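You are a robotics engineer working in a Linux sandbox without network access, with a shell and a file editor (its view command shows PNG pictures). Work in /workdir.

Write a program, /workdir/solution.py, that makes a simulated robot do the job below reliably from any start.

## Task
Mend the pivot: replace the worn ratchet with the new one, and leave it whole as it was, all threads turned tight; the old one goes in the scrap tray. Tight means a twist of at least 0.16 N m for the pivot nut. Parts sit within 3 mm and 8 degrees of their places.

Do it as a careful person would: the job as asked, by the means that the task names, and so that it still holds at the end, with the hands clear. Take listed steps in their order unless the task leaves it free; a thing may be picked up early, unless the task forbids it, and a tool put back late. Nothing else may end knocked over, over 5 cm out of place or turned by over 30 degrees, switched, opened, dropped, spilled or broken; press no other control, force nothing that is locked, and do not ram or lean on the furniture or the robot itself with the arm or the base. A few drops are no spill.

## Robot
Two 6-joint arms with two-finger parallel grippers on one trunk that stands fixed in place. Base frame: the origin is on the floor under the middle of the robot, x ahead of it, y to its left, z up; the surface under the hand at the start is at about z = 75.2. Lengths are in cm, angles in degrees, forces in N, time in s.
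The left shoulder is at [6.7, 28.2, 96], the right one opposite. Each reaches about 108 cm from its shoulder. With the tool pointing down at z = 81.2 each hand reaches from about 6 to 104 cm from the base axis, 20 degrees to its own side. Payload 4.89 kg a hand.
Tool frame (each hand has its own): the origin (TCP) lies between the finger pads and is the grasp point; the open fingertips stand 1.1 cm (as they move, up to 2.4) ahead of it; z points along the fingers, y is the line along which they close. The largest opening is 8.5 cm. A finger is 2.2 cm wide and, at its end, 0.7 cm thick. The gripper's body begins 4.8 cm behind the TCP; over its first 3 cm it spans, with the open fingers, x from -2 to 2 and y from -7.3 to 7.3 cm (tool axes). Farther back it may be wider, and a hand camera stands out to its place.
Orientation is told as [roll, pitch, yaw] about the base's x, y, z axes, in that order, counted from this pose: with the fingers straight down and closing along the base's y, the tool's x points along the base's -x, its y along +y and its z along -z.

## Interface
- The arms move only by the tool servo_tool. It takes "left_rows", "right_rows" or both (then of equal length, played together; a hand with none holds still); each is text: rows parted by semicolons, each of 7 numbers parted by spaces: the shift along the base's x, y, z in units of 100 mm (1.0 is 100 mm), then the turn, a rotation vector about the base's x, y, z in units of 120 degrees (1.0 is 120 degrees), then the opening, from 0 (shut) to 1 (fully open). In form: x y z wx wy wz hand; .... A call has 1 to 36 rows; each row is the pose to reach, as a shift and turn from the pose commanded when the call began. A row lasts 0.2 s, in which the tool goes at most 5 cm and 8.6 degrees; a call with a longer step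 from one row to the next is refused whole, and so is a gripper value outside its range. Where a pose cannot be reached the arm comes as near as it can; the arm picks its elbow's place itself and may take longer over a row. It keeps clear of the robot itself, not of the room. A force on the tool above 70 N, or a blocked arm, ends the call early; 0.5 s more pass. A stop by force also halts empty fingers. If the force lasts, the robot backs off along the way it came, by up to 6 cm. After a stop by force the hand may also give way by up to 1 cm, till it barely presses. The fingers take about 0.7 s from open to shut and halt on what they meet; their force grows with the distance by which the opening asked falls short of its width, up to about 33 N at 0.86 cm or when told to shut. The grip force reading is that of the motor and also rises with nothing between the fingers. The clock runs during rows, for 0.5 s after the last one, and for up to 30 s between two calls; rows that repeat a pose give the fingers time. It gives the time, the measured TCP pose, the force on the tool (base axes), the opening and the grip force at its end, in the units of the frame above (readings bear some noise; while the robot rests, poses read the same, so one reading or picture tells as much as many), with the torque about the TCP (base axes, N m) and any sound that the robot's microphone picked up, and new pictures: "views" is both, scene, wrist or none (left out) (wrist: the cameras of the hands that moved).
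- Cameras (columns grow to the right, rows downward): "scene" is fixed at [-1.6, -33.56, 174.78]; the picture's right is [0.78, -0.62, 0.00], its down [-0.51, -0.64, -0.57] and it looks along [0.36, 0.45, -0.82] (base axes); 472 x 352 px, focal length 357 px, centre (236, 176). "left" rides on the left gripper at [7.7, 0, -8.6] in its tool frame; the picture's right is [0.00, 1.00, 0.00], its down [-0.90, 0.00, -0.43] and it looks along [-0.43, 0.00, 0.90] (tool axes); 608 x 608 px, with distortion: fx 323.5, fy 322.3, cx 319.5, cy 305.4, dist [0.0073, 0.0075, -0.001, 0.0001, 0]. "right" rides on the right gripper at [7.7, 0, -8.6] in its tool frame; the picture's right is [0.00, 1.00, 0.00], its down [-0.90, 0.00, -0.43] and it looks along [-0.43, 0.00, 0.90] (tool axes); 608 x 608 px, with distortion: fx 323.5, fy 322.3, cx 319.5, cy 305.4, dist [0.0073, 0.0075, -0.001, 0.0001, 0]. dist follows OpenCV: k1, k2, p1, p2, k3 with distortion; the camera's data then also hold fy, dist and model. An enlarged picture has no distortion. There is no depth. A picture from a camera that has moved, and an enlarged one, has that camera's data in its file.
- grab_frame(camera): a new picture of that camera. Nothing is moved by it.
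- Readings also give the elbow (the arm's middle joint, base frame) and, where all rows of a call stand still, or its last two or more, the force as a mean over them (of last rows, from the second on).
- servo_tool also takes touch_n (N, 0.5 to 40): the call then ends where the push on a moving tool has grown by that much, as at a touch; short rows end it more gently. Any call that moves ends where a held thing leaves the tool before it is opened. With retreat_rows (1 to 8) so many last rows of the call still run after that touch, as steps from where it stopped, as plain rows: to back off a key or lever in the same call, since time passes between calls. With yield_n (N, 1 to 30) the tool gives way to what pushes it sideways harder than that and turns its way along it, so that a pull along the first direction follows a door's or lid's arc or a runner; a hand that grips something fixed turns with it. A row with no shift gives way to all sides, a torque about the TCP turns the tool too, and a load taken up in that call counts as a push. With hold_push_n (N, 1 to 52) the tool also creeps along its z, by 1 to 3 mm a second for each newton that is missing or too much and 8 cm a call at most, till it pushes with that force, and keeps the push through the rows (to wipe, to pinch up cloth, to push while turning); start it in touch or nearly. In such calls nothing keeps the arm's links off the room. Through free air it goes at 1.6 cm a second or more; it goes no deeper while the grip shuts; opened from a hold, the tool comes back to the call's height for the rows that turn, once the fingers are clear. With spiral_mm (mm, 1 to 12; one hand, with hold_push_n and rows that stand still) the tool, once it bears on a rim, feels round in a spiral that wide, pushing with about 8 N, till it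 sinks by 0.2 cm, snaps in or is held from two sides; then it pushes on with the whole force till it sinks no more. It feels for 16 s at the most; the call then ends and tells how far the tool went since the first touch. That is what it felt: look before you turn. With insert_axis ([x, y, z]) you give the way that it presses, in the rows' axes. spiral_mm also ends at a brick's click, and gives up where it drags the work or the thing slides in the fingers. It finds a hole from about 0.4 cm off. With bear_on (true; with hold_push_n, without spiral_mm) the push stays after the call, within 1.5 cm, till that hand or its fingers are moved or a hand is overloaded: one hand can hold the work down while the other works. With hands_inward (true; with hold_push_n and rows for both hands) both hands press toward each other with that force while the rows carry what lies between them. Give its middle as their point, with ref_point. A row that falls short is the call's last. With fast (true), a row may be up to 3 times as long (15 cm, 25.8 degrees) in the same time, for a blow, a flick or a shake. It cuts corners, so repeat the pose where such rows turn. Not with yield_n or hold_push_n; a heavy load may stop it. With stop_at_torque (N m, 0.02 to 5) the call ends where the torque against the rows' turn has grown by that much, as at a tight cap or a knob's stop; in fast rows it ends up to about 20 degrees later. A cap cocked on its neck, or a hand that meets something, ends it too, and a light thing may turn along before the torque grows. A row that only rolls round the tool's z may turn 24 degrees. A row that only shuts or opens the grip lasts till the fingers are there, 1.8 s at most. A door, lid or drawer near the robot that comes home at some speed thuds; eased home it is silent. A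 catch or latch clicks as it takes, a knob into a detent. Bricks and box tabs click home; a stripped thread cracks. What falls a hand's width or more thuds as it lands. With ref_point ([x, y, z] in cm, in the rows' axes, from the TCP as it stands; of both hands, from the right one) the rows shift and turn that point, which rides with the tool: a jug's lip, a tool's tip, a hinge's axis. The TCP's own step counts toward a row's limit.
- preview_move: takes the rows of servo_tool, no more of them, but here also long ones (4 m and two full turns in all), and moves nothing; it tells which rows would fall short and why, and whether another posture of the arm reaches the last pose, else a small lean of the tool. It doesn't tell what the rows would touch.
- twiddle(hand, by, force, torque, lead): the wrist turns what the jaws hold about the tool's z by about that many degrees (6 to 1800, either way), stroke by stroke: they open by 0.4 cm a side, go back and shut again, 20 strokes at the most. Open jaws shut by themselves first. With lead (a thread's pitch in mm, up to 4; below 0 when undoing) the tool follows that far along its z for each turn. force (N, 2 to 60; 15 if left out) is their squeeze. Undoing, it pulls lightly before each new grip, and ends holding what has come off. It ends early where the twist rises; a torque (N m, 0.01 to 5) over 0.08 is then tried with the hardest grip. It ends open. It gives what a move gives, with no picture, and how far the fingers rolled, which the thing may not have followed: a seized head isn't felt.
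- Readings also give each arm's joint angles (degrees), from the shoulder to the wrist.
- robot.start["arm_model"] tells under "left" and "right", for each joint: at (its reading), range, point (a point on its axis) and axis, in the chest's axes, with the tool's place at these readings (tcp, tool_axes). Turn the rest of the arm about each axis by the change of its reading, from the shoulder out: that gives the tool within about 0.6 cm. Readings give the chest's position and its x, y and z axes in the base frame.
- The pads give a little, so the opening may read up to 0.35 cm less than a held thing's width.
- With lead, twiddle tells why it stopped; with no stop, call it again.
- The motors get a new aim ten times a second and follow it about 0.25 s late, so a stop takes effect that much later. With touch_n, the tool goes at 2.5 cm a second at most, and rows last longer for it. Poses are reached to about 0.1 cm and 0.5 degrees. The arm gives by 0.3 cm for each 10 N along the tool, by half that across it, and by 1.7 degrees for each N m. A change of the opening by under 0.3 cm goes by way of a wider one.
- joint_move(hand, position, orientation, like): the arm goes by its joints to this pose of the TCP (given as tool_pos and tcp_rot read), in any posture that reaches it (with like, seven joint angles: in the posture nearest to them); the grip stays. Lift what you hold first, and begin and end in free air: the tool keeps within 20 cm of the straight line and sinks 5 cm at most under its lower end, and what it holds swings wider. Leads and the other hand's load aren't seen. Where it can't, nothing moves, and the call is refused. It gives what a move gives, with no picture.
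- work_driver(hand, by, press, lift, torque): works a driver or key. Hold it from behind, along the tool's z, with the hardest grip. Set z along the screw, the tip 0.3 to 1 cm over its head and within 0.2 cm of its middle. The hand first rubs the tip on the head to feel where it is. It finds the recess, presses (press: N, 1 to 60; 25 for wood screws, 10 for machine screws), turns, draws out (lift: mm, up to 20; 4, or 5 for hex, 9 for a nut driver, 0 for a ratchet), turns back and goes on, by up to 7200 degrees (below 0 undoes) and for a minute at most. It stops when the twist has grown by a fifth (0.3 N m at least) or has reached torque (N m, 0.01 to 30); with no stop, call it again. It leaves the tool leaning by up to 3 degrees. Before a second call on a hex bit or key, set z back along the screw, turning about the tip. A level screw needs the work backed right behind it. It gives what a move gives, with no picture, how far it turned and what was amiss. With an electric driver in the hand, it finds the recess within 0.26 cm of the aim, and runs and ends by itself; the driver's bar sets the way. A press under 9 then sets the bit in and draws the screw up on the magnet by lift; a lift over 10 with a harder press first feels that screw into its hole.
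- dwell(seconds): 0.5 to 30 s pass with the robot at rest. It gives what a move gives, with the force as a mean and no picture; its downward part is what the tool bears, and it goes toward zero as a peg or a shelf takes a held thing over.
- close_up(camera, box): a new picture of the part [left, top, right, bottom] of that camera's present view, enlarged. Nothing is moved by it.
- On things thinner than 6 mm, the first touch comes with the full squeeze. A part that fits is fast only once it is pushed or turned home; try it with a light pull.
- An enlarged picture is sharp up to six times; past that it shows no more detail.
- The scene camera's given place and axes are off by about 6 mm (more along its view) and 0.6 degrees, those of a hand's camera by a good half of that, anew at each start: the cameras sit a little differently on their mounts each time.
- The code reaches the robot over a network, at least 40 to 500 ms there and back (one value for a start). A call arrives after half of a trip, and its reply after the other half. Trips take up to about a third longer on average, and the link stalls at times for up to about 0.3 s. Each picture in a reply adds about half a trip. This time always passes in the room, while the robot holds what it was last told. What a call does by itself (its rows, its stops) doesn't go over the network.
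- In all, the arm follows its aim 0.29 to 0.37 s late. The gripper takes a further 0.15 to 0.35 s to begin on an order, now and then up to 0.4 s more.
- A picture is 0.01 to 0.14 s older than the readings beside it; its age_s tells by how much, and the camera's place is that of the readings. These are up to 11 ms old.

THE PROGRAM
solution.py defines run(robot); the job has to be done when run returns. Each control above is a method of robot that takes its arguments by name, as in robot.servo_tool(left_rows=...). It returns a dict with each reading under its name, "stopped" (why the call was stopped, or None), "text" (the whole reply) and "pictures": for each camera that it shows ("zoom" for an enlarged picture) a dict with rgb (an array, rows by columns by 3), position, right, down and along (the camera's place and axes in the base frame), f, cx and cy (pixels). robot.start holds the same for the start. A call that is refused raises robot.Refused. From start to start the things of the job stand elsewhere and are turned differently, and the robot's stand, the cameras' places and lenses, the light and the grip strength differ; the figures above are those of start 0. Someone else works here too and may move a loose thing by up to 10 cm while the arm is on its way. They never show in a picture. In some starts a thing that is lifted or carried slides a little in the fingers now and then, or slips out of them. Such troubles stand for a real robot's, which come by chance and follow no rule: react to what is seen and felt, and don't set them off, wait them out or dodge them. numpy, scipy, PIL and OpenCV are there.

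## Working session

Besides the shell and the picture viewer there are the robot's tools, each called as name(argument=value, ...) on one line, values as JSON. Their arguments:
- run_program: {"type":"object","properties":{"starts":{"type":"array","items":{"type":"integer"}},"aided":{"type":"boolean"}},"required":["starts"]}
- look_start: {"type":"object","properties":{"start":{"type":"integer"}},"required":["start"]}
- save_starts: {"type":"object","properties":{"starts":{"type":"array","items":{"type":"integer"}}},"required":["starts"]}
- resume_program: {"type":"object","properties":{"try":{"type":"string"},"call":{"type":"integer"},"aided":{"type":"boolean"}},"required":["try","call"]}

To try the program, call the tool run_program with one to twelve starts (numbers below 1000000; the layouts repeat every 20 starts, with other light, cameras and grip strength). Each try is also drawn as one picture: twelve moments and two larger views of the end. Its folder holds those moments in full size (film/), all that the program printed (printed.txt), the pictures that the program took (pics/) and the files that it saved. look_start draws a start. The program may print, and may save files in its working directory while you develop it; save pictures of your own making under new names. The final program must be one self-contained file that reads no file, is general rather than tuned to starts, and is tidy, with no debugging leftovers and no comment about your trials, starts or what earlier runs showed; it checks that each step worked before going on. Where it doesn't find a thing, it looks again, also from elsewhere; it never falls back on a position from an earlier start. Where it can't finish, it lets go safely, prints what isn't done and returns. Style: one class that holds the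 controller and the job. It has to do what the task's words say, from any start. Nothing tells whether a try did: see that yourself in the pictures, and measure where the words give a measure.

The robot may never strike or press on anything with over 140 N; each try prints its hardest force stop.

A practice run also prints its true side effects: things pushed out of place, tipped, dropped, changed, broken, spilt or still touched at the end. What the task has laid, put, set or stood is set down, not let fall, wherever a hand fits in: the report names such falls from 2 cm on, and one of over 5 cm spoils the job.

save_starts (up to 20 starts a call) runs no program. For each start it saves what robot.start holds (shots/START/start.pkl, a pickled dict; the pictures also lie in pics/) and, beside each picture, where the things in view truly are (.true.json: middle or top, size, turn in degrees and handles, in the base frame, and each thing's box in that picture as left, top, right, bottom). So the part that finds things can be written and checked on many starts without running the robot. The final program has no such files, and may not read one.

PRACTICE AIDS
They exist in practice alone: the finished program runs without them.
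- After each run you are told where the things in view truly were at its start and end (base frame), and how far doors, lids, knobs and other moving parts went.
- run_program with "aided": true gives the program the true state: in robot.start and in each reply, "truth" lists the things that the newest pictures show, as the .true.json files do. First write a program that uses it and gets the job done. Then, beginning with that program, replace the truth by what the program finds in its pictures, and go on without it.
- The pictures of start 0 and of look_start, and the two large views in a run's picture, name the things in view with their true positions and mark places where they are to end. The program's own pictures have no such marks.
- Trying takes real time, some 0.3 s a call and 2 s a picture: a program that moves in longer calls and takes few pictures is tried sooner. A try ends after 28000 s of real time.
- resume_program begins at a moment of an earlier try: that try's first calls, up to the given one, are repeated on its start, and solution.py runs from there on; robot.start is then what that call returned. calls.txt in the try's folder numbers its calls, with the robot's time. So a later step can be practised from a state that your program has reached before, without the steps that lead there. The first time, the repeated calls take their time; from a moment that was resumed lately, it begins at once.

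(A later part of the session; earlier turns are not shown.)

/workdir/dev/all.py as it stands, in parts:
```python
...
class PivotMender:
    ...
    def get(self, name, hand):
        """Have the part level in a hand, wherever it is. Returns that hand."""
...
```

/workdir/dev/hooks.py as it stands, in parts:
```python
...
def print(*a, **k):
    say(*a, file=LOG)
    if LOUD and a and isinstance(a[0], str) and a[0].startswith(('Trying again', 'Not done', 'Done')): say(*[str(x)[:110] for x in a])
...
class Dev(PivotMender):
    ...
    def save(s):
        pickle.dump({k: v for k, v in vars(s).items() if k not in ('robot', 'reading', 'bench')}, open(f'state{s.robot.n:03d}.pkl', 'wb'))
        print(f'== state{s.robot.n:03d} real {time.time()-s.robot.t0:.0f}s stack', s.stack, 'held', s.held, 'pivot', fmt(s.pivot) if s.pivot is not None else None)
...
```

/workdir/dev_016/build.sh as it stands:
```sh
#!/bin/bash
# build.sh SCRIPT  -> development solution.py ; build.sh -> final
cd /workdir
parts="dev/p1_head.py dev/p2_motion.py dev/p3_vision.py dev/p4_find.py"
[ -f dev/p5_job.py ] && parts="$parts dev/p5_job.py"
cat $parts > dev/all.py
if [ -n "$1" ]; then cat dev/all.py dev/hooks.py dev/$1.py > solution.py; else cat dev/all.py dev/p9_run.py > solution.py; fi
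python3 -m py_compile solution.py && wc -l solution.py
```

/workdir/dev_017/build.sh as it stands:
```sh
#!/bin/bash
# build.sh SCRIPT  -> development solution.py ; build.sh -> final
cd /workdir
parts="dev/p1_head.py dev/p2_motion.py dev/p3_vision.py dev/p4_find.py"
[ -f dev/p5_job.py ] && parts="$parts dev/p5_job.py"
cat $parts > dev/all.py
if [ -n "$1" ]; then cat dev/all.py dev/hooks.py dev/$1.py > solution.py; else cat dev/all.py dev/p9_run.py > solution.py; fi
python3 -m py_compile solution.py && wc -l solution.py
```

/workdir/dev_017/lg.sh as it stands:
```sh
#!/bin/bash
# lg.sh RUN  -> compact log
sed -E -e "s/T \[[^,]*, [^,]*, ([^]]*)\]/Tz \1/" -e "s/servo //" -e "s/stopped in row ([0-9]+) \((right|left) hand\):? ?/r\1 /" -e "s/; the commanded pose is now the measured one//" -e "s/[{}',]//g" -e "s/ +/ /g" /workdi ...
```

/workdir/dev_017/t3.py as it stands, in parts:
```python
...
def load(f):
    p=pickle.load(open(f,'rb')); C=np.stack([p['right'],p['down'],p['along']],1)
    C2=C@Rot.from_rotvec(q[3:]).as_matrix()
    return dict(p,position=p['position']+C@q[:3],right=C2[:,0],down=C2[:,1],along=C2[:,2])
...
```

run_program(starts=[0,1,2,3,4,5,6,7,8,9,10,11], aided=true)

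```text
start 0: the program ran to its end; ended at 35 s after 22 calls; force stops 0; side effects: none; picture: runs/024_start0/film.png
truly, at the start (base frame, cm): new ratchet middle [26.0, -14.0, 76.9], turned -90.0 degrees; visor carrier middle [42.9, 5.6, 104.7], turned -90.0 degrees; pivot cover middle [42.9, 4.4, 105.4], turned -90.0 degrees; pawl middle [42.9, 1.4, 103.6], turned -90.0 degrees; pivot nut middle [42.9, 4.5, 106.3], turned -90.0 degrees; worn ratchet middle [42.9, 4.4, 103.4], turned -90.0 degrees; scrap tray top [27.1, 19.8, 76.2], turned -90.0 degrees; green helmet middle [43.2, 4.2, 91.9], turned -90.0 degrees
truly, at the end (base frame, cm): new ratchet middle [26.0, -14.0, 76.9], turned -90.0 degrees; visor carrier middle [42.9, 5.6, 104.7], turned -90.0 degrees; pivot cover middle [42.9, 4.4, 105.4], turned -90.0 degrees; pawl middle [42.9, 1.4, 103.6], turned -90.0 degrees; pivot nut middle [42.9, 4.5, 106.3], turned -90.0 degrees; worn ratchet middle [42.9, 4.4, 103.4], turned -90.0 degrees; scrap tray top [27.1, 19.8, 76.2], turned -90.0 degrees; green helmet middle [43.2, 4.2, 91.9], turned -90.0 degrees; cradle board middle [40.0, 4.0, 77.6], turned -90.0 degrees; pivot leaflet middle [69.5, 4.0, 89.0], turned -90.0 degrees; scrap tray middle [27.1, 19.8, 77.2], turned -90.0 degrees; divider middle [41.5, -39.7, 78.8], turned 0.0 degrees
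EXC AttributeError("Can't get local object 'script.<locals>.carry2'")
real 58.78434681892395 clock 32.5 calls 22

start 1: the program ran to its end; ended at 44 s after 23 calls; force stops 0; side effects: none; picture: runs/024_start1/film.png
truly, at the start (base frame, cm): new ratchet middle [31.0, -19.0, 76.9], turned -90.0 degrees; visor carrier middle [47.9, 0.6, 104.7], turned -90.0 degrees; pivot cover middle [47.9, -0.6, 105.4], turned -90.0 degrees; pawl middle [47.9, -3.6, 103.6], turned -90.0 degrees; pivot nut middle [47.9, -0.5, 106.3], turned -90.0 degrees; worn ratchet middle [47.9, -0.6, 103.4], turned -90.0 degrees; scrap tray top [32.1, 14.8, 76.2], turned -90.0 degrees; green helmet middle [48.2, -0.8, 91.9], turned -90.0 degrees
truly, at the end (base frame, cm): new ratchet middle [31.0, -19.0, 76.9], turned -90.0 degrees; visor carrier middle [47.9, 0.6, 104.7], turned -90.0 degrees; pivot cover middle [47.9, -0.6, 105.4], turned -90.0 degrees; pawl middle [47.9, -3.6, 103.6], turned -90.0 degrees; pivot nut middle [47.9, -0.5, 106.3], turned -90.0 degrees; worn ratchet middle [47.9, -0.6, 103.4], turned -90.0 degrees; scrap tray top [32.1, 14.8, 76.2], turned -90.0 degrees; green helmet middle [48.2, -0.8, 91.9], turned -90.0 degrees; cradle board middle [45.0, -1.0, 77.6], turned -90.0 degrees; pivot leaflet middle [74.1, 1.6, 89.0], turned -89.0 degrees; scrap tray middle [32.1, 14.8, 77.2], turned -90.0 degrees; divider middle [46.5, -44.7, 78.8], turned 0.0 degrees
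EXC AttributeError("Can't get local object 'script.<locals>.carry2'")
real 64.44427180290222 clock 40.3 calls 23

start 2: the program ran to its end; ended at 38 s after 23 calls; force stops 0; side effects: none; picture: runs/024_start2/film.png
truly, at the start (base frame, cm): new ratchet middle [31.0, -29.0, 76.9], turned -90.0 degrees; visor carrier middle [47.9, -9.4, 104.7], turned -90.0 degrees; pivot cover middle [47.9, -10.6, 105.4], turned -90.0 degrees; pawl middle [47.9, -13.6, 103.6], turned -90.0 degrees; pivot nut middle [47.9, -10.5, 106.3], turned -90.0 degrees; worn ratchet middle [47.9, -10.6, 103.4], turned -90.0 degrees; scrap tray top [32.1, 4.8, 76.2], turned -90.0 degrees; green helmet middle [48.2, -10.8, 91.9], turned -90.0 degrees
truly, at the end (base frame, cm): new ratchet middle [31.0, -29.0, 76.9], turned -90.0 degrees; damper ring middle [47.9, -10.6, 104.1], turned -90.0 degrees; visor carrier middle [47.9, -9.4, 104.7], turned -90.0 degrees; pivot cover middle [47.9, -10.6, 105.4], turned -90.0 degrees; pawl middle [47.9, -13.6, 103.6], turned -90.0 degrees; pivot nut middle [47.9, -10.5, 106.3], turned -90.0 degrees; worn ratchet middle [47.9, -10.6, 103.4], turned -90.0 degrees; scrap tray top [32.1, 4.8, 76.2], turned -90.0 degrees; green helmet middle [48.2, -10.8, 91.9], turned -90.0 degrees; cradle board middle [45.0, -11.0, 77.6], turned -90.0 degrees; pivot leaflet middle [74.5, -11.0, 89.0], turned -90.0 degrees; scrap tray middle [32.1, 4.8, 77.2], turned -90.0 degrees
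EXC AttributeError("Can't get local object 'script.<locals>.carry2'")
real 65.25207901000977 clock 34.6 calls 23

start 3: the program ran to its end; ended at 46 s after 23 calls; force stops 0; side effects: none; picture: runs/024_start3/film.png
truly, at the start (base frame, cm): new ratchet middle [26.0, -19.0, 76.9], turned -90.0 degrees; visor carrier middle [42.9, 0.6, 104.7], turned -90.0 degrees; pivot cover middle [42.9, -0.6, 105.4], turned -90.0 degrees; pawl middle [42.9, -3.6, 103.6], turned -90.0 degrees; pivot nut middle [42.9, -0.5, 106.3], turned -90.0 degrees; worn ratchet middle [42.9, -0.6, 103.4], turned -90.0 degrees; scrap tray top [27.1, 14.8, 76.2], turned -90.0 degrees; green helmet middle [43.2, -0.8, 91.9], turned -90.0 degrees
truly, at the end (base frame, cm): new ratchet middle [26.0, -19.0, 76.9], turned -90.0 degrees; visor carrier middle [42.9, 0.6, 104.7], turned -90.0 degrees; pivot cover middle [42.9, -0.6, 105.4], turned -90.0 degrees; pawl middle [42.9, -3.6, 103.6], turned -90.0 degrees; pivot nut middle [42.9, -0.5, 106.3], turned -90.0 degrees; worn ratchet middle [42.9, -0.6, 103.4], turned -90.0 degrees; scrap tray top [27.1, 14.8, 76.2], turned -90.0 degrees; green helmet middle [43.2, -0.8, 91.9], turned -90.0 degrees; cradle board middle [40.0, -1.0, 77.6], turned -90.0 degrees; pivot leaflet middle [69.5, -1.0, 89.0], turned -90.0 degrees; scrap tray middle [27.1, 14.8, 77.2], turned -90.0 degrees; divider middle [41.5, -44.7, 78.8], turned 0.0 degrees
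EXC AttributeError("Can't get local object 'script.<locals>.carry2'")
real 67.68563294410706 clock 41.9 calls 23

start 4: the program ran to its end; ended at 44 s after 23 calls; force stops 0; side effects: none; picture: runs/024_start4/film.png
truly, at the start (base frame, cm): new ratchet middle [31.0, -14.0, 76.9], turned -90.0 degrees; visor carrier middle [47.9, 5.6, 104.7], turned -90.0 degrees; pivot cover middle [47.9, 4.4, 105.4], turned -90.0 degrees; pawl middle [47.9, 1.4, 103.6], turned -90.0 degrees; pivot nut middle [47.9, 4.5, 106.3], turned -90.0 degrees; worn ratchet middle [47.9, 4.4, 103.4], turned -90.0 degrees; scrap tray top [32.1, 19.8, 76.2], turned -90.0 degrees; green helmet middle [48.2, 4.2, 91.9], turned -90.0 degrees
truly, at the end (base frame, cm): new ratchet middle [31.0, -14.0, 76.9], turned -90.0 degrees; visor carrier middle [47.9, 5.6, 104.7], turned -90.0 degrees; pivot cover middle [47.9, 4.4, 105.4], turned -90.0 degrees; pawl middle [47.9, 1.4, 103.6], turned -90.0 degrees; pivot nut middle [47.9, 4.5, 106.3], turned -90.0 degrees; worn ratchet middle [47.9, 4.4, 103.4], turned -90.0 degrees; scrap tray top [32.1, 19.8, 76.2], turned -90.0 degrees; green helmet middle [48.2, 4.2, 91.9], turned -90.0 degrees; cradle board middle [45.0, 4.0, 77.6], turned -90.0 degrees; pivot leaflet middle [74.5, 4.0, 89.0], turned -90.0 degrees; scrap tray middle [32.1, 19.8, 77.2], turned -90.0 degrees; divider middle [46.5, -39.7, 78.8], turned 0.0 degrees
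EXC AttributeError("Can't get local object 'script.<locals>.carry2'")
real 64.05522751808167 clock 40.4 calls 23

start 5: the program ran to its end; ended at 37 s after 24 calls; force stops 0; side effects: none; picture: runs/024_start5/film.png
truly, at the start (base frame, cm): new ratchet middle [31.0, -19.0, 76.9], turned -90.0 degrees; visor carrier middle [47.9, 0.6, 104.7], turned -90.0 degrees; pivot cover middle [47.9, -0.6, 105.4], turned -90.0 degrees; pawl middle [47.9, -3.6, 103.6], turned -90.0 degrees; pivot nut middle [47.9, -0.5, 106.3], turned -90.0 degrees; worn ratchet middle [47.9, -0.6, 103.4], turned -90.0 degrees; scrap tray top [32.1, 14.8, 76.2], turned -90.0 degrees; green helmet middle [48.2, -0.8, 91.9], turned -90.0 degrees
truly, at the end (base frame, cm): new ratchet middle [31.0, -19.0, 76.9], turned -90.0 degrees; damper ring middle [47.9, -0.6, 104.1], turned -90.0 degrees; visor carrier middle [47.9, 0.6, 104.7], turned -90.0 degrees; pivot cover middle [47.9, -0.6, 105.4], turned -90.0 degrees; pawl middle [47.9, -3.6, 103.6], turned -90.0 degrees; pivot nut middle [47.9, -0.5, 106.3], turned -90.0 degrees; worn ratchet middle [47.9, -0.6, 103.4], turned -90.0 degrees; scrap tray top [32.1, 14.8, 76.2], turned -90.0 degrees; green helmet middle [48.2, -0.8, 91.9], turned -90.0 degrees; cradle board middle [45.0, -1.0, 77.6], turned -90.0 degrees; pivot leaflet middle [74.5, -1.0, 89.0], turned -90.0 degrees; scrap tray middle [32.1, 14.8, 77.2], turned -90.0 degrees; divider middle [46.5, -44.7, 78.8], turned 0.0 degrees
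EXC AttributeError("Can't get local object 'script.<locals>.carry2'")
real 62.12890982627869 clock 34.2 calls 24

start 6: the program ran to its end; ended at 43 s after 23 calls; force stops 0; side effects: none; picture: runs/024_start6/film.png
truly, at the start (base frame, cm): new ratchet middle [31.0, -29.0, 76.9], turned -90.0 degrees; visor carrier middle [47.9, -9.4, 104.7], turned -90.0 degrees; pivot cover middle [47.9, -10.6, 105.4], turned -90.0 degrees; pawl middle [47.9, -13.6, 103.6], turned -90.0 degrees; pivot nut middle [47.9, -10.5, 106.3], turned -90.0 degrees; worn ratchet middle [47.9, -10.6, 103.4], turned -90.0 degrees; scrap tray top [32.1, 4.8, 76.2], turned -90.0 degrees; green helmet middle [48.2, -10.8, 91.9], turned -90.0 degrees
truly, at the end (base frame, cm): new ratchet middle [31.0, -29.0, 76.9], turned -90.0 degrees; damper ring middle [47.9, -10.6, 104.1], turned -90.0 degrees; visor carrier middle [47.9, -9.4, 104.7], turned -90.0 degrees; pivot cover middle [47.9, -10.6, 105.4], turned -90.0 degrees; pawl middle [47.9, -13.6, 103.6], turned -90.0 degrees; pivot nut middle [47.9, -10.5, 106.3], turned -90.0 degrees; worn ratchet middle [47.9, -10.6, 103.4], turned -90.0 degrees; scrap tray top [32.1, 4.8, 76.2], turned -90.0 degrees; green helmet middle [48.2, -10.8, 91.9], turned -90.0 degrees; cradle board middle [45.0, -11.0, 77.6], turned -90.0 degrees; pivot leaflet middle [74.5, -11.0, 89.0], turned -90.0 degrees; scrap tray middle [32.1, 4.8, 77.2], turned -90.0 degrees
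EXC AttributeError("Can't get local object 'script.<locals>.carry2'")
real 62.406622886657715 clock 39.8 calls 23

start 7: the program ran to its end; ended at 40 s after 23 calls; force stops 0; side effects: none; picture: runs/024_start7/film.png
truly, at the start (base frame, cm): new ratchet middle [26.0, -19.0, 76.9], turned -90.0 degrees; visor carrier middle [42.9, 0.6, 104.7], turned -90.0 degrees; pivot cover middle [42.9, -0.6, 105.4], turned -90.0 degrees; pawl middle [42.9, -3.6, 103.6], turned -90.0 degrees; pivot nut middle [42.9, -0.5, 106.3], turned -90.0 degrees; worn ratchet middle [42.9, -0.6, 103.4], turned -90.0 degrees; scrap tray top [27.1, 14.8, 76.2], turned -90.0 degrees; green helmet middle [43.2, -0.8, 91.9], turned -90.0 degrees
truly, at the end (base frame, cm): new ratchet middle [26.0, -19.0, 76.9], turned -90.0 degrees; visor carrier middle [42.9, 0.6, 104.7], turned -90.0 degrees; pivot cover middle [42.9, -0.6, 105.4], turned -90.0 degrees; pawl middle [42.9, -3.6, 103.6], turned -90.0 degrees; pivot nut middle [42.9, -0.5, 106.3], turned -90.0 degrees; worn ratchet middle [42.9, -0.6, 103.4], turned -90.0 degrees; scrap tray top [27.1, 14.8, 76.2], turned -90.0 degrees; green helmet middle [43.2, -0.8, 91.9], turned -90.0 degrees; cradle board middle [40.0, -1.0, 77.6], turned -90.0 degrees; pivot leaflet middle [69.5, -1.0, 89.0], turned -90.0 degrees; scrap tray middle [27.1, 14.8, 77.2], turned -90.0 degrees; divider middle [41.5, -44.7, 78.8], turned 0.0 degrees
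EXC AttributeError("Can't get local object 'script.<locals>.carry2'")
real 64.4551362991333 clock 36.5 calls 23

start 8: the program ran to its end; ended at 41 s after 23 calls; force stops 0; side effects: none; picture: runs/024_start8/film.png
truly, at the start (base frame, cm): new ratchet middle [31.0, -14.0, 76.9], turned -90.0 degrees; visor carrier middle [47.9, 5.6, 104.7], turned -90.0 degrees; pivot cover middle [47.9, 4.4, 105.4], turned -90.0 degrees; pawl middle [47.9, 1.4, 103.6], turned -90.0 degrees; pivot nut middle [47.9, 4.5, 106.3], turned -90.0 degrees; worn ratchet middle [47.9, 4.4, 103.4], turned -90.0 degrees; scrap tray top [32.1, 19.8, 76.2], turned -90.0 degrees; green helmet middle [48.2, 4.2, 91.9], turned -90.0 degrees
truly, at the end (base frame, cm): new ratchet middle [31.0, -14.0, 76.9], turned -90.0 degrees; visor carrier middle [47.9, 5.6, 104.7], turned -90.0 degrees; pivot cover middle [47.9, 4.4, 105.4], turned -90.0 degrees; pawl middle [47.9, 1.4, 103.6], turned -90.0 degrees; pivot nut middle [47.9, 4.5, 106.3], turned -90.0 degrees; worn ratchet middle [47.9, 4.4, 103.4], turned -90.0 degrees; scrap tray top [32.1, 19.8, 76.2], turned -90.0 degrees; green helmet middle [48.2, 4.2, 91.9], turned -90.0 degrees; cradle board middle [45.0, 4.0, 77.6], turned -90.0 degrees; pivot leaflet middle [74.5, 4.0, 89.0], turned -90.0 degrees; scrap tray middle [32.1, 19.8, 77.2], turned -90.0 degrees; divider middle [46.5, -39.7, 78.8], turned 0.0 degrees
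EXC AttributeError("Can't get local object 'script.<locals>.carry2'")
real 64.75474286079407 clock 37.6 calls 23

start 9: the program ran to its end; ended at 41 s after 23 calls; force stops 0; side effects: none; picture: runs/024_start9/film.png
truly, at the start (base frame, cm): new ratchet middle [31.0, -19.0, 76.9], turned -90.0 degrees; visor carrier middle [47.9, 0.6, 104.7], turned -90.0 degrees; pivot cover middle [47.9, -0.6, 105.4], turned -90.0 degrees; pawl middle [47.9, -3.6, 103.6], turned -90.0 degrees; pivot nut middle [47.9, -0.5, 106.3], turned -90.0 degrees; worn ratchet middle [47.9, -0.6, 103.4], turned -90.0 degrees; scrap tray top [32.1, 14.8, 76.2], turned -90.0 degrees; green helmet middle [48.2, -0.8, 91.9], turned -90.0 degrees
truly, at the end (base frame, cm): new ratchet middle [31.0, -19.0, 76.9], turned -90.0 degrees; visor carrier middle [47.9, 0.6, 104.7], turned -90.0 degrees; pivot cover middle [47.9, -0.6, 105.4], turned -90.0 degrees; pawl middle [47.9, -3.6, 103.6], turned -90.0 degrees; pivot nut middle [47.9, -0.5, 106.3], turned -90.0 degrees; worn ratchet middle [47.9, -0.6, 103.4], turned -90.0 degrees; scrap tray top [32.1, 14.8, 76.2], turned -90.0 degrees; green helmet middle [48.2, -0.8, 91.9], turned -90.0 degrees; cradle board middle [45.0, -1.0, 77.6], turned -90.0 degrees; pivot leaflet middle [74.5, -1.0, 89.0], turned -90.0 degrees; scrap tray middle [32.1, 14.8, 77.2], turned -90.0 degrees; divider middle [46.5, -44.7, 78.8], turned 0.0 degrees
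EXC AttributeError("Can't get local object 'script.<locals>.carry2'")
real 65.61061000823975 clock 37.5 calls 23

start 10: the program ran to its end; ended at 39 s after 23 calls; force stops 0; side effects: none; picture: runs/024_start10/film.png
truly, at the start (base frame, cm): new ratchet middle [31.0, -14.0, 76.9], turned -90.0 degrees; visor carrier middle [47.9, 5.6, 104.7], turned -90.0 degrees; pivot cover middle [47.9, 4.4, 105.4], turned -90.0 degrees; pawl middle [47.9, 1.4, 103.6], turned -90.0 degrees; pivot nut middle [47.9, 4.5, 106.3], turned -90.0 degrees; worn ratchet middle [47.9, 4.4, 103.4], turned -90.0 degrees; scrap tray top [32.1, 19.8, 76.2], turned -90.0 degrees; green helmet middle [48.2, 4.2, 91.9], turned -90.0 degrees
truly, at the end (base frame, cm): new ratchet middle [31.0, -14.0, 76.9], turned -90.0 degrees; visor carrier middle [47.9, 5.6, 104.7], turned -90.0 degrees; pivot cover middle [47.9, 4.4, 105.4], turned -90.0 degrees; pawl middle [47.9, 1.4, 103.6], turned -90.0 degrees; pivot nut middle [47.9, 4.5, 106.3], turned -90.0 degrees; worn ratchet middle [47.9, 4.4, 103.4], turned -90.0 degrees; scrap tray top [32.1, 19.8, 76.2], turned -90.0 degrees; green helmet middle [48.2, 4.2, 91.9], turned -90.0 degrees; cradle board middle [45.0, 4.0, 77.6], turned -90.0 degrees; pivot leaflet middle [74.5, 4.0, 89.0], turned -90.0 degrees; scrap tray middle [32.1, 19.8, 77.2], turned -90.0 degrees; divider middle [46.5, -39.7, 78.8], turned 0.0 degrees
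EXC AttributeError("Can't get local object 'script.<locals>.carry2'")
real 65.64424252510071 clock 36.2 calls 23

start 11: the program ran to its end; ended at 41 s after 23 calls; force stops 0; side effects: none; picture: runs/024_start11/film.png
truly, at the start (base frame, cm): new ratchet middle [31.0, -19.0, 76.9], turned -90.0 degrees; visor carrier middle [47.9, 0.6, 104.7], turned -90.0 degrees; pivot cover middle [47.9, -0.6, 105.4], turned -90.0 degrees; pawl middle [47.9, -3.6, 103.6], turned -90.0 degrees; pivot nut middle [47.9, -0.5, 106.3], turned -90.0 degrees; worn ratchet middle [47.9, -0.6, 103.4], turned -90.0 degrees; scrap tray top [32.1, 14.8, 76.2], turned -90.0 degrees; green helmet middle [48.2, -0.8, 91.9], turned -90.0 degrees
truly, at the end (base frame, cm): new ratchet middle [31.0, -19.0, 76.9], turned -90.0 degrees; visor carrier middle [47.9, 0.6, 104.7], turned -90.0 degrees; pivot cover middle [47.9, -0.6, 105.4], turned -90.0 degrees; pawl middle [47.9, -3.6, 103.6], turned -90.0 degrees; pivot nut middle [47.9, -0.5, 106.3], turned -90.0 degrees; worn ratchet middle [47.9, -0.6, 103.4], turned -90.0 degrees; scrap tray top [32.1, 14.8, 76.2], turned -90.0 degrees; green helmet middle [48.2, -0.8, 91.9], turned -90.0 degrees; cradle board middle [45.0, -1.0, 77.6], turned -90.0 degrees; pivot leaflet middle [74.5, -1.0, 89.0], turned -90.0 degrees; scrap tray middle [32.1, 14.8, 77.2], turned -90.0 degrees; divider middle [46.5, -44.7, 78.8], turned 0.0 degrees
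EXC AttributeError("Can't get local object 'script.<locals>.carry2'")
real 66.27231168746948 clock 37.8 calls 23
```

```bash
cd /workdir; sed -i "s/if k not in ('robot', 'reading', 'bench')}/if k not in ('robot', 'reading', 'bench') and not callable(v)}/" dev/hooks.py; dev/build.sh s8; dev/lg.sh 024_start1 150 | grep "^#" | head -8; python3 - <<'EOF'
import json,glob
for s in (1,5,9):
    for f in sorted(glob.glob(f'/workdir/shots/{s}/pics/*.true.json')):
        t=json.load(open(f)); t=t.get('things',t) if isinstance(t,dict) else t
        print(s,f[-22:],[(x['name'],x.get('centre')) for x in t if 'leaflet' in x['name']])
EOF
grep -ho "pivot leaflet[^)]*" runs/01[79]_start1/log.txt | head -3
```

```text
1477 solution.py
#1 t=2 l [36.0 31.92 125.92] [-0.2 0.0 0.0] F [0.1 0.2 -0.5] Tz -0.02 o 8.48 g 0.1 
#2 t=5 r [44.75 -3.59 118.17] [-0.2 0.0 0.0] F [-0.1 0.3 -0.1] Tz 0.02 o 8.51 g 0.0 
#5 t=9 r [36.03 -31.82 119.86] [0.2 -0.1 0.0] F [0.5 -0.5 -0.2] Tz -0.01 o 8.51 g 0.0 
#6 t=13 l [47.62 -0.6 113.79] [0.1 0.0 0.0] F [-1.0 0.1 0.5] Tz -0.01 o 8.48 g 0.0 
#8 t=17 l [48.08 -0.89 111.41] [-0.2 0.2 -90.1] F [-1.0 0.1 -0.5] Tz 0.0 o 8.48 g 0.1 
#10 t=19 l [47.23 -8.94 111.46] [0.0 0.1 -59.9] F [-0.7 0.1 0.4] Tz -0.01 o 8.48 g 0.1 
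#12 t=23 l [54.99 4.55 111.41] [-0.1 0.0 -0.2] F [0.2 0.0 0.6] Tz -0.03 o 8.48 g 0.0 
#14 t=26 l [46.54 -1.91 119.97] [0.1 0.1 44.9] F [0.0 0.7 -0.2] Tz -0.02 o 8.48 g 0.0 
1 ics/000_left.true.json []
1 cs/000_right.true.json []
1 cs/000_scene.true.json []
5 ics/000_left.true.json []
5 cs/000_right.true.json []
5 cs/000_scene.true.json []
9 ics/000_left.true.json []
9 cs/000_right.true.json []
9 cs/000_scene.true.json []
```

View /workdir/runs/024_start1/film.png

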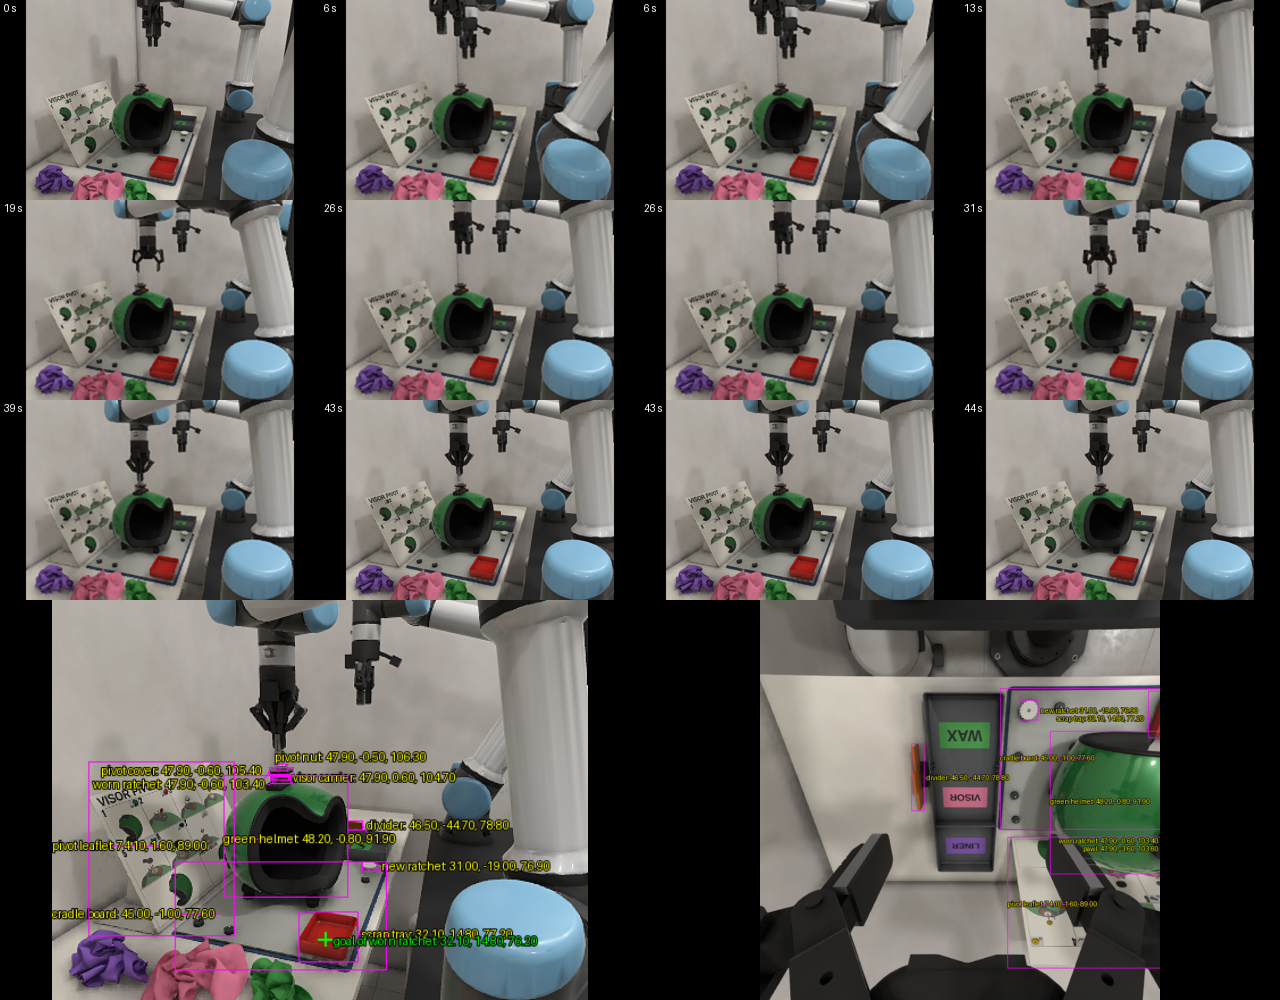

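run_program(starts=[0,1,2,3,4,5,6,7,8,9,10,11], aided=true)

```text
start 0: the program ran to its end; ended at 710 s after 368 calls; force stops 0; side effects: none; picture: runs/025_start0/film.png
truly, at the start (base frame, cm): new ratchet middle [26.0, -14.0, 76.9], turned -90.0 degrees; visor carrier middle [42.9, 5.6, 104.7], turned -90.0 degrees; pivot cover middle [42.9, 4.4, 105.4], turned -90.0 degrees; pawl middle [42.9, 1.4, 103.6], turned -90.0 degrees; pivot nut middle [42.9, 4.5, 106.3], turned -90.0 degrees; worn ratchet middle [42.9, 4.4, 103.4], turned -90.0 degrees; scrap tray top [27.1, 19.8, 76.2], turned -90.0 degrees; green helmet middle [43.2, 4.2, 91.9], turned -90.0 degrees
truly, at the end (base frame, cm): new ratchet middle [28.0, -14.2, 77.7], turned -135.0 degrees; damper ring middle [50.3, -47.2, 75.3], turned -89.0 degrees; visor carrier middle [48.7, -33.2, 75.7], turned -85.0 degrees; pivot cover middle [37.2, -47.6, 75.3], turned -90.0 degrees; pawl middle [42.9, 1.4, 103.6], turned -90.0 degrees; pivot nut middle [57.9, -43.3, 75.5], turned 113.0 degrees; worn ratchet middle [26.9, 19.7, 76.5], turned -179.0 degrees; scrap tray top [27.1, 19.8, 76.2], turned -90.0 degrees; green cloth middle [30.8, 38.4, 76.9]; pink cloth middle [46.1, 36.2, 76.4]; scrap tray middle [27.1, 19.8, 77.2], turned -90.0 degrees; purple cloth middle [61.6, 38.4, 77.1]; wax tin middle [45.5, 60.0, 75.8], turned -90.0 degrees; green helmet middle [43.2, 4.2, 91.9], turned -90.0 degrees; divider middle [41.5, -39.7, 78.8], turned 0.0 degrees
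EXC RuntimeError('the new ratchet is nowhere to be seen')
real 1431.1474959850311 clock 705.7 calls 368

start 1: the program ran to its end; ended at 916 s after 428 calls; force stops 0; side effects: pivot worn was dropped, not set down; picture: runs/025_start1/film.png
truly, at the start (base frame, cm): new ratchet middle [31.0, -19.0, 76.9], turned -90.0 degrees; visor carrier middle [47.9, 0.6, 104.7], turned -90.0 degrees; pivot cover middle [47.9, -0.6, 105.4], turned -90.0 degrees; pawl middle [47.9, -3.6, 103.6], turned -90.0 degrees; pivot nut middle [47.9, -0.5, 106.3], turned -90.0 degrees; worn ratchet middle [47.9, -0.6, 103.4], turned -90.0 degrees; scrap tray top [32.1, 14.8, 76.2], turned -90.0 degrees; green helmet middle [48.2, -0.8, 91.9], turned -90.0 degrees
truly, at the end (base frame, cm): new ratchet middle [31.0, -19.0, 76.9], turned -90.0 degrees; damper ring middle [41.3, -59.3, 75.3], turned -90.0 degrees; visor carrier middle [57.3, -54.3, 75.3], turned -90.0 degrees; pivot cover middle [47.5, -52.7, 75.3], turned -90.0 degrees; pawl middle [47.9, -3.6, 103.6], turned -90.0 degrees; pivot nut middle [61.2, -48.1, 75.5], turned 113.0 degrees; worn ratchet middle [37.7, 11.5, 77.6], turned -151.0 degrees; scrap tray top [32.1, 14.8, 76.2], turned -90.0 degrees; divider middle [46.5, -44.7, 78.8], turned 0.0 degrees; divider stand middle [46.5, -44.7, 76.0], turned -90.0 degrees; green cloth middle [35.8, 33.4, 76.9]; cloth caddy middle [52.0, -33.2, 77.0], turned -90.0 degrees
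EXC RuntimeError('the worn ratchet is nowhere to be seen')
real 1558.097406387329 clock 914.3 calls 428

start 2: the program ran to its end; ended at 820 s after 375 calls; force stops 0; side effects: none; picture: runs/025_start2/film.png
truly, at the start (base frame, cm): new ratchet middle [31.0, -29.0, 76.9], turned -90.0 degrees; visor carrier middle [47.9, -9.4, 104.7], turned -90.0 degrees; pivot cover middle [47.9, -10.6, 105.4], turned -90.0 degrees; pawl middle [47.9, -13.6, 103.6], turned -90.0 degrees; pivot nut middle [47.9, -10.5, 106.3], turned -90.0 degrees; worn ratchet middle [47.9, -10.6, 103.4], turned -90.0 degrees; scrap tray top [32.1, 4.8, 76.2], turned -90.0 degrees; green helmet middle [48.2, -10.8, 91.9], turned -90.0 degrees
truly, at the end (base frame, cm): new ratchet middle [48.0, -10.6, 103.4], turned 2.0 degrees; damper ring middle [48.1, -10.6, 104.0], turned -66.0 degrees; visor carrier middle [48.0, -9.4, 104.7], turned -89.0 degrees; pivot cover middle [48.1, -10.6, 105.4], turned 1.0 degrees; pawl middle [48.1, -13.6, 103.5], turned -88.0 degrees; pivot nut middle [48.1, -10.6, 106.3], turned -174.0 degrees; worn ratchet middle [32.1, 4.8, 76.5], turned -50.0 degrees; scrap tray top [32.1, 4.8, 76.2], turned -90.0 degrees; green helmet middle [48.2, -10.8, 91.8], turned -88.0 degrees; green cloth middle [35.8, 23.4, 76.9]
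truly, parts that move: yellow mailer right inner wall turns from 90 (shut) to 0 (open) degrees: -0 at the start, -0 to -0 on the way, -0 at the end; yellow mailer right wall top turns from 90 (shut) to 0 (open) degrees: -0 at the start, -0 to -0 on the way, -0 at the end
real 1575.0847239494324 clock 820.2 calls 375

start 3: the program ran to its end; ended at 1570 s after 804 calls; force stops 0; side effects: pivot wheel is still touched; picture: runs/025_start3/film.png
truly, at the start (base frame, cm): new ratchet middle [26.0, -19.0, 76.9], turned -90.0 degrees; visor carrier middle [42.9, 0.6, 104.7], turned -90.0 degrees; pivot cover middle [42.9, -0.6, 105.4], turned -90.0 degrees; pawl middle [42.9, -3.6, 103.6], turned -90.0 degrees; pivot nut middle [42.9, -0.5, 106.3], turned -90.0 degrees; worn ratchet middle [42.9, -0.6, 103.4], turned -90.0 degrees; scrap tray top [27.1, 14.8, 76.2], turned -90.0 degrees; green helmet middle [43.2, -0.8, 91.9], turned -90.0 degrees
truly, at the end (base frame, cm): new ratchet middle [17.9, -16.2, 76.2], turned -5.0 degrees; damper ring middle [35.9, -50.7, 75.3], turned -132.0 degrees; visor carrier middle [52.9, -54.6, 75.3], turned -88.0 degrees; pivot cover middle [43.1, -52.5, 75.3], turned -88.0 degrees; pawl middle [43.1, -3.6, 103.5], turned -90.0 degrees; pivot nut middle [56.6, -48.5, 75.5], turned 112.0 degrees; worn ratchet middle [26.9, 14.8, 76.5], turned -178.0 degrees; scrap tray top [27.1, 14.8, 76.2], turned -90.0 degrees; divider middle [41.5, -44.7, 78.8], turned 0.0 degrees; divider stand middle [41.5, -44.7, 76.0], turned -90.0 degrees; green cloth middle [30.8, 33.4, 76.9]; cloth caddy middle [47.0, -33.2, 77.0], turned -90.0 degrees; pink cloth middle [46.1, 31.2, 76.4]
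EXC RuntimeError('the new ratchet is nowhere to be seen')
real 2982.317606449127 clock 1564.5 calls 804

start 4: the program ran to its end; ended at 680 s after 273 calls; force stops 0; side effects: none; picture: runs/025_start4/film.png
truly, at the start (base frame, cm): new ratchet middle [31.0, -14.0, 76.9], turned -90.0 degrees; visor carrier middle [47.9, 5.6, 104.7], turned -90.0 degrees; pivot cover middle [47.9, 4.4, 105.4], turned -90.0 degrees; pawl middle [47.9, 1.4, 103.6], turned -90.0 degrees; pivot nut middle [47.9, 4.5, 106.3], turned -90.0 degrees; worn ratchet middle [47.9, 4.4, 103.4], turned -90.0 degrees; scrap tray top [32.1, 19.8, 76.2], turned -90.0 degrees; green helmet middle [48.2, 4.2, 91.9], turned -90.0 degrees
truly, at the end (base frame, cm): new ratchet middle [47.9, 4.4, 103.4], turned 75.0 degrees; damper ring middle [54.3, -49.3, 75.3], turned -14.0 degrees; visor carrier middle [43.4, -47.8, 75.3], turned -90.0 degrees; pivot cover middle [62.3, -44.0, 75.3], turned -100.0 degrees; pawl middle [47.9, 1.4, 103.6], turned -90.0 degrees; worn ratchet middle [32.0, 19.7, 76.5], turned 179.0 degrees; scrap tray top [32.1, 19.8, 76.2], turned -90.0 degrees; divider middle [46.5, -39.7, 78.8], turned 0.0 degrees; divider stand middle [46.5, -39.7, 76.0], turned -90.0 degrees; cloth caddy middle [52.0, -28.2, 77.0], turned -90.0 degrees; green cloth middle [35.8, 38.4, 76.9]; green helmet middle [48.2, 4.2, 91.9], turned -90.0 degrees
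EXC RuntimeError('stopped in row 4 (right hand): the arm was blocked (forearm on something outside); the commanded pose is now the measured one')
real 1172.0942327976227 clock 679.0 calls 273

start 5: the program ran to its end; ended at 703 s after 662 calls; force stops 0; side effects: none; picture: runs/025_start5/film.png
truly, at the start (base frame, cm): new ratchet middle [31.0, -19.0, 76.9], turned -90.0 degrees; visor carrier middle [47.9, 0.6, 104.7], turned -90.0 degrees; pivot cover middle [47.9, -0.6, 105.4], turned -90.0 degrees; pawl middle [47.9, -3.6, 103.6], turned -90.0 degrees; pivot nut middle [47.9, -0.5, 106.3], turned -90.0 degrees; worn ratchet middle [47.9, -0.6, 103.4], turned -90.0 degrees; scrap tray top [32.1, 14.8, 76.2], turned -90.0 degrees; green helmet middle [48.2, -0.8, 91.9], turned -90.0 degrees
truly, at the end (base frame, cm): new ratchet middle [31.0, -19.0, 76.9], turned -90.0 degrees; damper ring middle [48.0, -0.4, 104.0], turned -88.0 degrees; visor carrier middle [48.0, 0.8, 104.7], turned -88.0 degrees; pivot cover middle [47.3, -23.9, 78.0], turned -45.0 degrees; pawl middle [48.0, -3.5, 103.6], turned -89.0 degrees; pivot nut middle [61.5, -48.5, 75.5], turned 113.0 degrees; worn ratchet middle [48.0, -0.5, 103.4], turned -88.0 degrees; scrap tray top [32.1, 14.8, 76.2], turned -90.0 degrees; green cloth middle [35.8, 33.4, 76.9]; pink cloth middle [51.1, 31.2, 76.4]; purple cloth middle [66.6, 33.4, 77.1]; scrap tray middle [32.1, 14.8, 77.2], turned -90.0 degrees; wax tin middle [50.5, 55.0, 75.8], turned -90.0 degrees; green helmet middle [48.2, -0.8, 91.8], turned -89.0 degrees; divider middle [46.5, -44.7, 78.8], turned 0.0 degrees
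EXC RuntimeError('the pivot cover is nowhere to be seen')
real 1852.080766916275 clock 700.9 calls 662

start 6: the program ran to its end; ended at 955 s after 404 calls; force stops 0; side effects: none; picture: runs/025_start6/film.png
truly, at the start (base frame, cm): new ratchet middle [31.0, -29.0, 76.9], turned -90.0 degrees; visor carrier middle [47.9, -9.4, 104.7], turned -90.0 degrees; pivot cover middle [47.9, -10.6, 105.4], turned -90.0 degrees; pawl middle [47.9, -13.6, 103.6], turned -90.0 degrees; pivot nut middle [47.9, -10.5, 106.3], turned -90.0 degrees; worn ratchet middle [47.9, -10.6, 103.4], turned -90.0 degrees; scrap tray top [32.1, 4.8, 76.2], turned -90.0 degrees; green helmet middle [48.2, -10.8, 91.9], turned -90.0 degrees
truly, at the end (base frame, cm): new ratchet middle [47.8, -10.6, 103.4], turned 1.0 degrees; visor carrier middle [47.9, -9.4, 104.7], turned -92.0 degrees; pivot cover middle [47.9, -10.5, 105.4], turned -89.0 degrees; pawl middle [47.9, -13.6, 103.6], turned -90.0 degrees; worn ratchet middle [31.9, 4.6, 76.5], turned -178.0 degrees; scrap tray top [32.1, 4.8, 76.2], turned -90.0 degrees; cradle board middle [45.0, -11.0, 77.6], turned -90.0 degrees; cloth caddy middle [52.0, -43.2, 77.0], turned -90.0 degrees; green helmet middle [48.2, -10.8, 91.9], turned -90.0 degrees; divider middle [46.5, -54.7, 78.8], turned 1.0 degrees; divider stand middle [46.5, -54.7, 76.0], turned -90.0 degrees; scrap tray middle [32.1, 4.8, 77.2], turned -90.0 degrees; green cloth middle [35.8, 23.4, 76.9]
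EXC RuntimeError('the right hand does not reach its goal')
real 1554.3863337039948 clock 955.0 calls 404

start 7: the program ran to its end; ended at 1830 s after 672 calls; force stops 0; side effects: none; picture: runs/025_start7/film.png
truly, at the start (base frame, cm): new ratchet middle [26.0, -19.0, 76.9], turned -90.0 degrees; visor carrier middle [42.9, 0.6, 104.7], turned -90.0 degrees; pivot cover middle [42.9, -0.6, 105.4], turned -90.0 degrees; pawl middle [42.9, -3.6, 103.6], turned -90.0 degrees; pivot nut middle [42.9, -0.5, 106.3], turned -90.0 degrees; worn ratchet middle [42.9, -0.6, 103.4], turned -90.0 degrees; scrap tray top [27.1, 14.8, 76.2], turned -90.0 degrees; green helmet middle [43.2, -0.8, 91.9], turned -90.0 degrees
truly, at the end (base frame, cm): new ratchet middle [26.0, -19.0, 76.9], turned -90.0 degrees; damper ring middle [42.8, -0.5, 104.1], turned -90.0 degrees; visor carrier middle [38.3, -48.9, 76.3], turned 159.0 degrees; pivot cover middle [46.4, -52.2, 75.3], turned -90.0 degrees; pawl middle [42.9, -3.5, 103.6], turned -89.0 degrees; pivot nut middle [55.8, -48.4, 75.5], turned 112.0 degrees; worn ratchet middle [42.8, -0.5, 103.4], turned -90.0 degrees; scrap tray top [27.1, 14.8, 76.2], turned -90.0 degrees; green cloth middle [30.8, 33.4, 76.9]; pink cloth middle [46.1, 31.2, 76.4]; scrap tray middle [27.1, 14.8, 77.2], turned -90.0 degrees; purple cloth middle [61.6, 33.4, 77.1]; wax tin middle [45.5, 55.0, 75.8], turned -90.0 degrees; green helmet middle [43.2, -0.8, 91.9], turned -89.0 degrees; divider middle [41.5, -44.7, 78.8], turned 0.0 degrees
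EXC RuntimeError('the visor carrier is nowhere to be seen')
real 3721.3342435359955 clock 1814.0 calls 672

start 8: the program ran to its end; ended at 1869 s after 673 calls; force stops 0; side effects: none; picture: runs/025_start8/film.png
truly, at the start (base frame, cm): new ratchet middle [31.0, -14.0, 76.9], turned -90.0 degrees; visor carrier middle [47.9, 5.6, 104.7], turned -90.0 degrees; pivot cover middle [47.9, 4.4, 105.4], turned -90.0 degrees; pawl middle [47.9, 1.4, 103.6], turned -90.0 degrees; pivot nut middle [47.9, 4.5, 106.3], turned -90.0 degrees; worn ratchet middle [47.9, 4.4, 103.4], turned -90.0 degrees; scrap tray top [32.1, 19.8, 76.2], turned -90.0 degrees; green helmet middle [48.2, 4.2, 91.9], turned -90.0 degrees
truly, at the end (base frame, cm): new ratchet middle [31.0, -14.0, 76.9], turned -90.0 degrees; damper ring middle [47.8, 4.5, 104.1], turned -90.0 degrees; visor carrier middle [42.8, -34.7, 77.8], turned -75.0 degrees; pivot cover middle [62.7, -44.2, 75.3], turned -78.0 degrees; pivot nut middle [64.2, -9.3, 75.9], turned -31.0 degrees; worn ratchet middle [47.8, 4.5, 103.4], turned -90.0 degrees; scrap tray top [32.1, 19.8, 76.2], turned -90.0 degrees; green cloth middle [35.8, 38.4, 76.9]; pink cloth middle [51.1, 36.2, 76.4]; scrap tray middle [32.1, 19.8, 77.2], turned -90.0 degrees; purple cloth middle [66.6, 38.4, 77.1]; wax tin middle [50.5, 60.0, 75.8], turned -90.0 degrees; green helmet middle [48.2, 4.2, 91.9], turned -89.0 degrees; divider middle [46.5, -39.7, 78.8], turned 0.0 degrees
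EXC RuntimeError('the visor carrier is nowhere to be seen')
real 3686.9876761436462 clock 1853.4 calls 673

start 9: the program ran to its end; ended at 1241 s after 537 calls; force stops 0; side effects: none; picture: runs/025_start9/film.png
truly, at the start (base frame, cm): new ratchet middle [31.0, -19.0, 76.9], turned -90.0 degrees; visor carrier middle [47.9, 0.6, 104.7], turned -90.0 degrees; pivot cover middle [47.9, -0.6, 105.4], turned -90.0 degrees; pawl middle [47.9, -3.6, 103.6], turned -90.0 degrees; pivot nut middle [47.9, -0.5, 106.3], turned -90.0 degrees; worn ratchet middle [47.9, -0.6, 103.4], turned -90.0 degrees; scrap tray top [32.1, 14.8, 76.2], turned -90.0 degrees; green helmet middle [48.2, -0.8, 91.9], turned -90.0 degrees
truly, at the end (base frame, cm): new ratchet middle [47.8, -0.5, 103.4], turned 0.0 degrees; visor carrier middle [47.9, 0.7, 104.7], turned -90.0 degrees; pivot cover middle [47.9, -0.6, 105.4], turned -90.0 degrees; worn ratchet middle [31.9, 14.8, 76.5], turned -179.0 degrees; scrap tray top [32.1, 14.8, 76.2], turned -90.0 degrees; green helmet middle [48.2, -0.8, 91.9], turned -90.0 degrees; cloth caddy middle [52.0, -33.3, 77.0], turned -90.0 degrees; cradle board middle [45.0, -1.0, 77.6], turned -90.0 degrees; divider middle [46.5, -44.5, 78.8], turned 0.0 degrees; scrap tray middle [32.1, 14.8, 77.2], turned -90.0 degrees; pivot leaflet middle [74.5, -1.0, 89.0], turned -90.0 degrees; green cloth middle [35.8, 33.4, 76.9]
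EXC RuntimeError('the pivot nut is not where it was')
real 2031.8521571159363 clock 1240.2 calls 537

start 10: the program ran to its end; ended at 793 s after 345 calls; force stops 0; side effects: none; picture: runs/025_start10/film.png
truly, at the start (base frame, cm): new ratchet middle [31.0, -14.0, 76.9], turned -90.0 degrees; visor carrier middle [47.9, 5.6, 104.7], turned -90.0 degrees; pivot cover middle [47.9, 4.4, 105.4], turned -90.0 degrees; pawl middle [47.9, 1.4, 103.6], turned -90.0 degrees; pivot nut middle [47.9, 4.5, 106.3], turned -90.0 degrees; worn ratchet middle [47.9, 4.4, 103.4], turned -90.0 degrees; scrap tray top [32.1, 19.8, 76.2], turned -90.0 degrees; green helmet middle [48.2, 4.2, 91.9], turned -90.0 degrees
truly, at the end (base frame, cm): new ratchet middle [48.0, 4.4, 103.4], turned 0.0 degrees; visor carrier middle [48.0, 5.6, 104.7], turned -90.0 degrees; pivot cover middle [48.0, 4.3, 105.4], turned -90.0 degrees; pawl middle [47.9, 1.3, 103.6], turned -90.0 degrees; pivot nut middle [48.0, 4.4, 106.3], turned 86.0 degrees; worn ratchet middle [32.1, 19.8, 76.5], turned -179.0 degrees; scrap tray top [32.1, 19.8, 76.2], turned -90.0 degrees; green cloth middle [35.8, 38.4, 76.9]; divider middle [46.5, -39.7, 78.8], turned 0.0 degrees; green helmet middle [48.2, 4.2, 91.9], turned -90.0 degrees
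real 1513.9997909069061 clock 793.1 calls 345

start 11: the program ran to its end; ended at 1022 s after 445 calls; force stops 0; side effects: none; picture: runs/025_start11/film.png
truly, at the start (base frame, cm): new ratchet middle [31.0, -19.0, 76.9], turned -90.0 degrees; visor carrier middle [47.9, 0.6, 104.7], turned -90.0 degrees; pivot cover middle [47.9, -0.6, 105.4], turned -90.0 degrees; pawl middle [47.9, -3.6, 103.6], turned -90.0 degrees; pivot nut middle [47.9, -0.5, 106.3], turned -90.0 degrees; worn ratchet middle [47.9, -0.6, 103.4], turned -90.0 degrees; scrap tray top [32.1, 14.8, 76.2], turned -90.0 degrees; green helmet middle [48.2, -0.8, 91.9], turned -90.0 degrees
truly, at the end (base frame, cm): new ratchet middle [47.9, -0.5, 103.4], turned 1.0 degrees; damper ring middle [48.1, -2.4, 104.2], turned -88.0 degrees; visor carrier middle [56.5, -21.1, 76.1], turned 166.0 degrees; pivot cover middle [47.7, -52.7, 75.3], turned -89.0 degrees; pawl middle [47.9, -3.6, 103.6], turned -90.0 degrees; pivot nut middle [61.4, -48.3, 75.5], turned 112.0 degrees; worn ratchet middle [31.9, 14.7, 76.5], turned -165.0 degrees; scrap tray top [32.1, 14.8, 76.2], turned -90.0 degrees; divider middle [46.5, -44.7, 78.8], turned 0.0 degrees; divider stand middle [46.5, -44.7, 76.0], turned -90.0 degrees; green cloth middle [35.8, 33.4, 76.9]; cloth caddy middle [52.0, -33.2, 77.0], turned -90.0 degrees
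EXC RuntimeError('the damper ring is nowhere to be seen')
real 1616.0456054210663 clock 1021.0 calls 445
```

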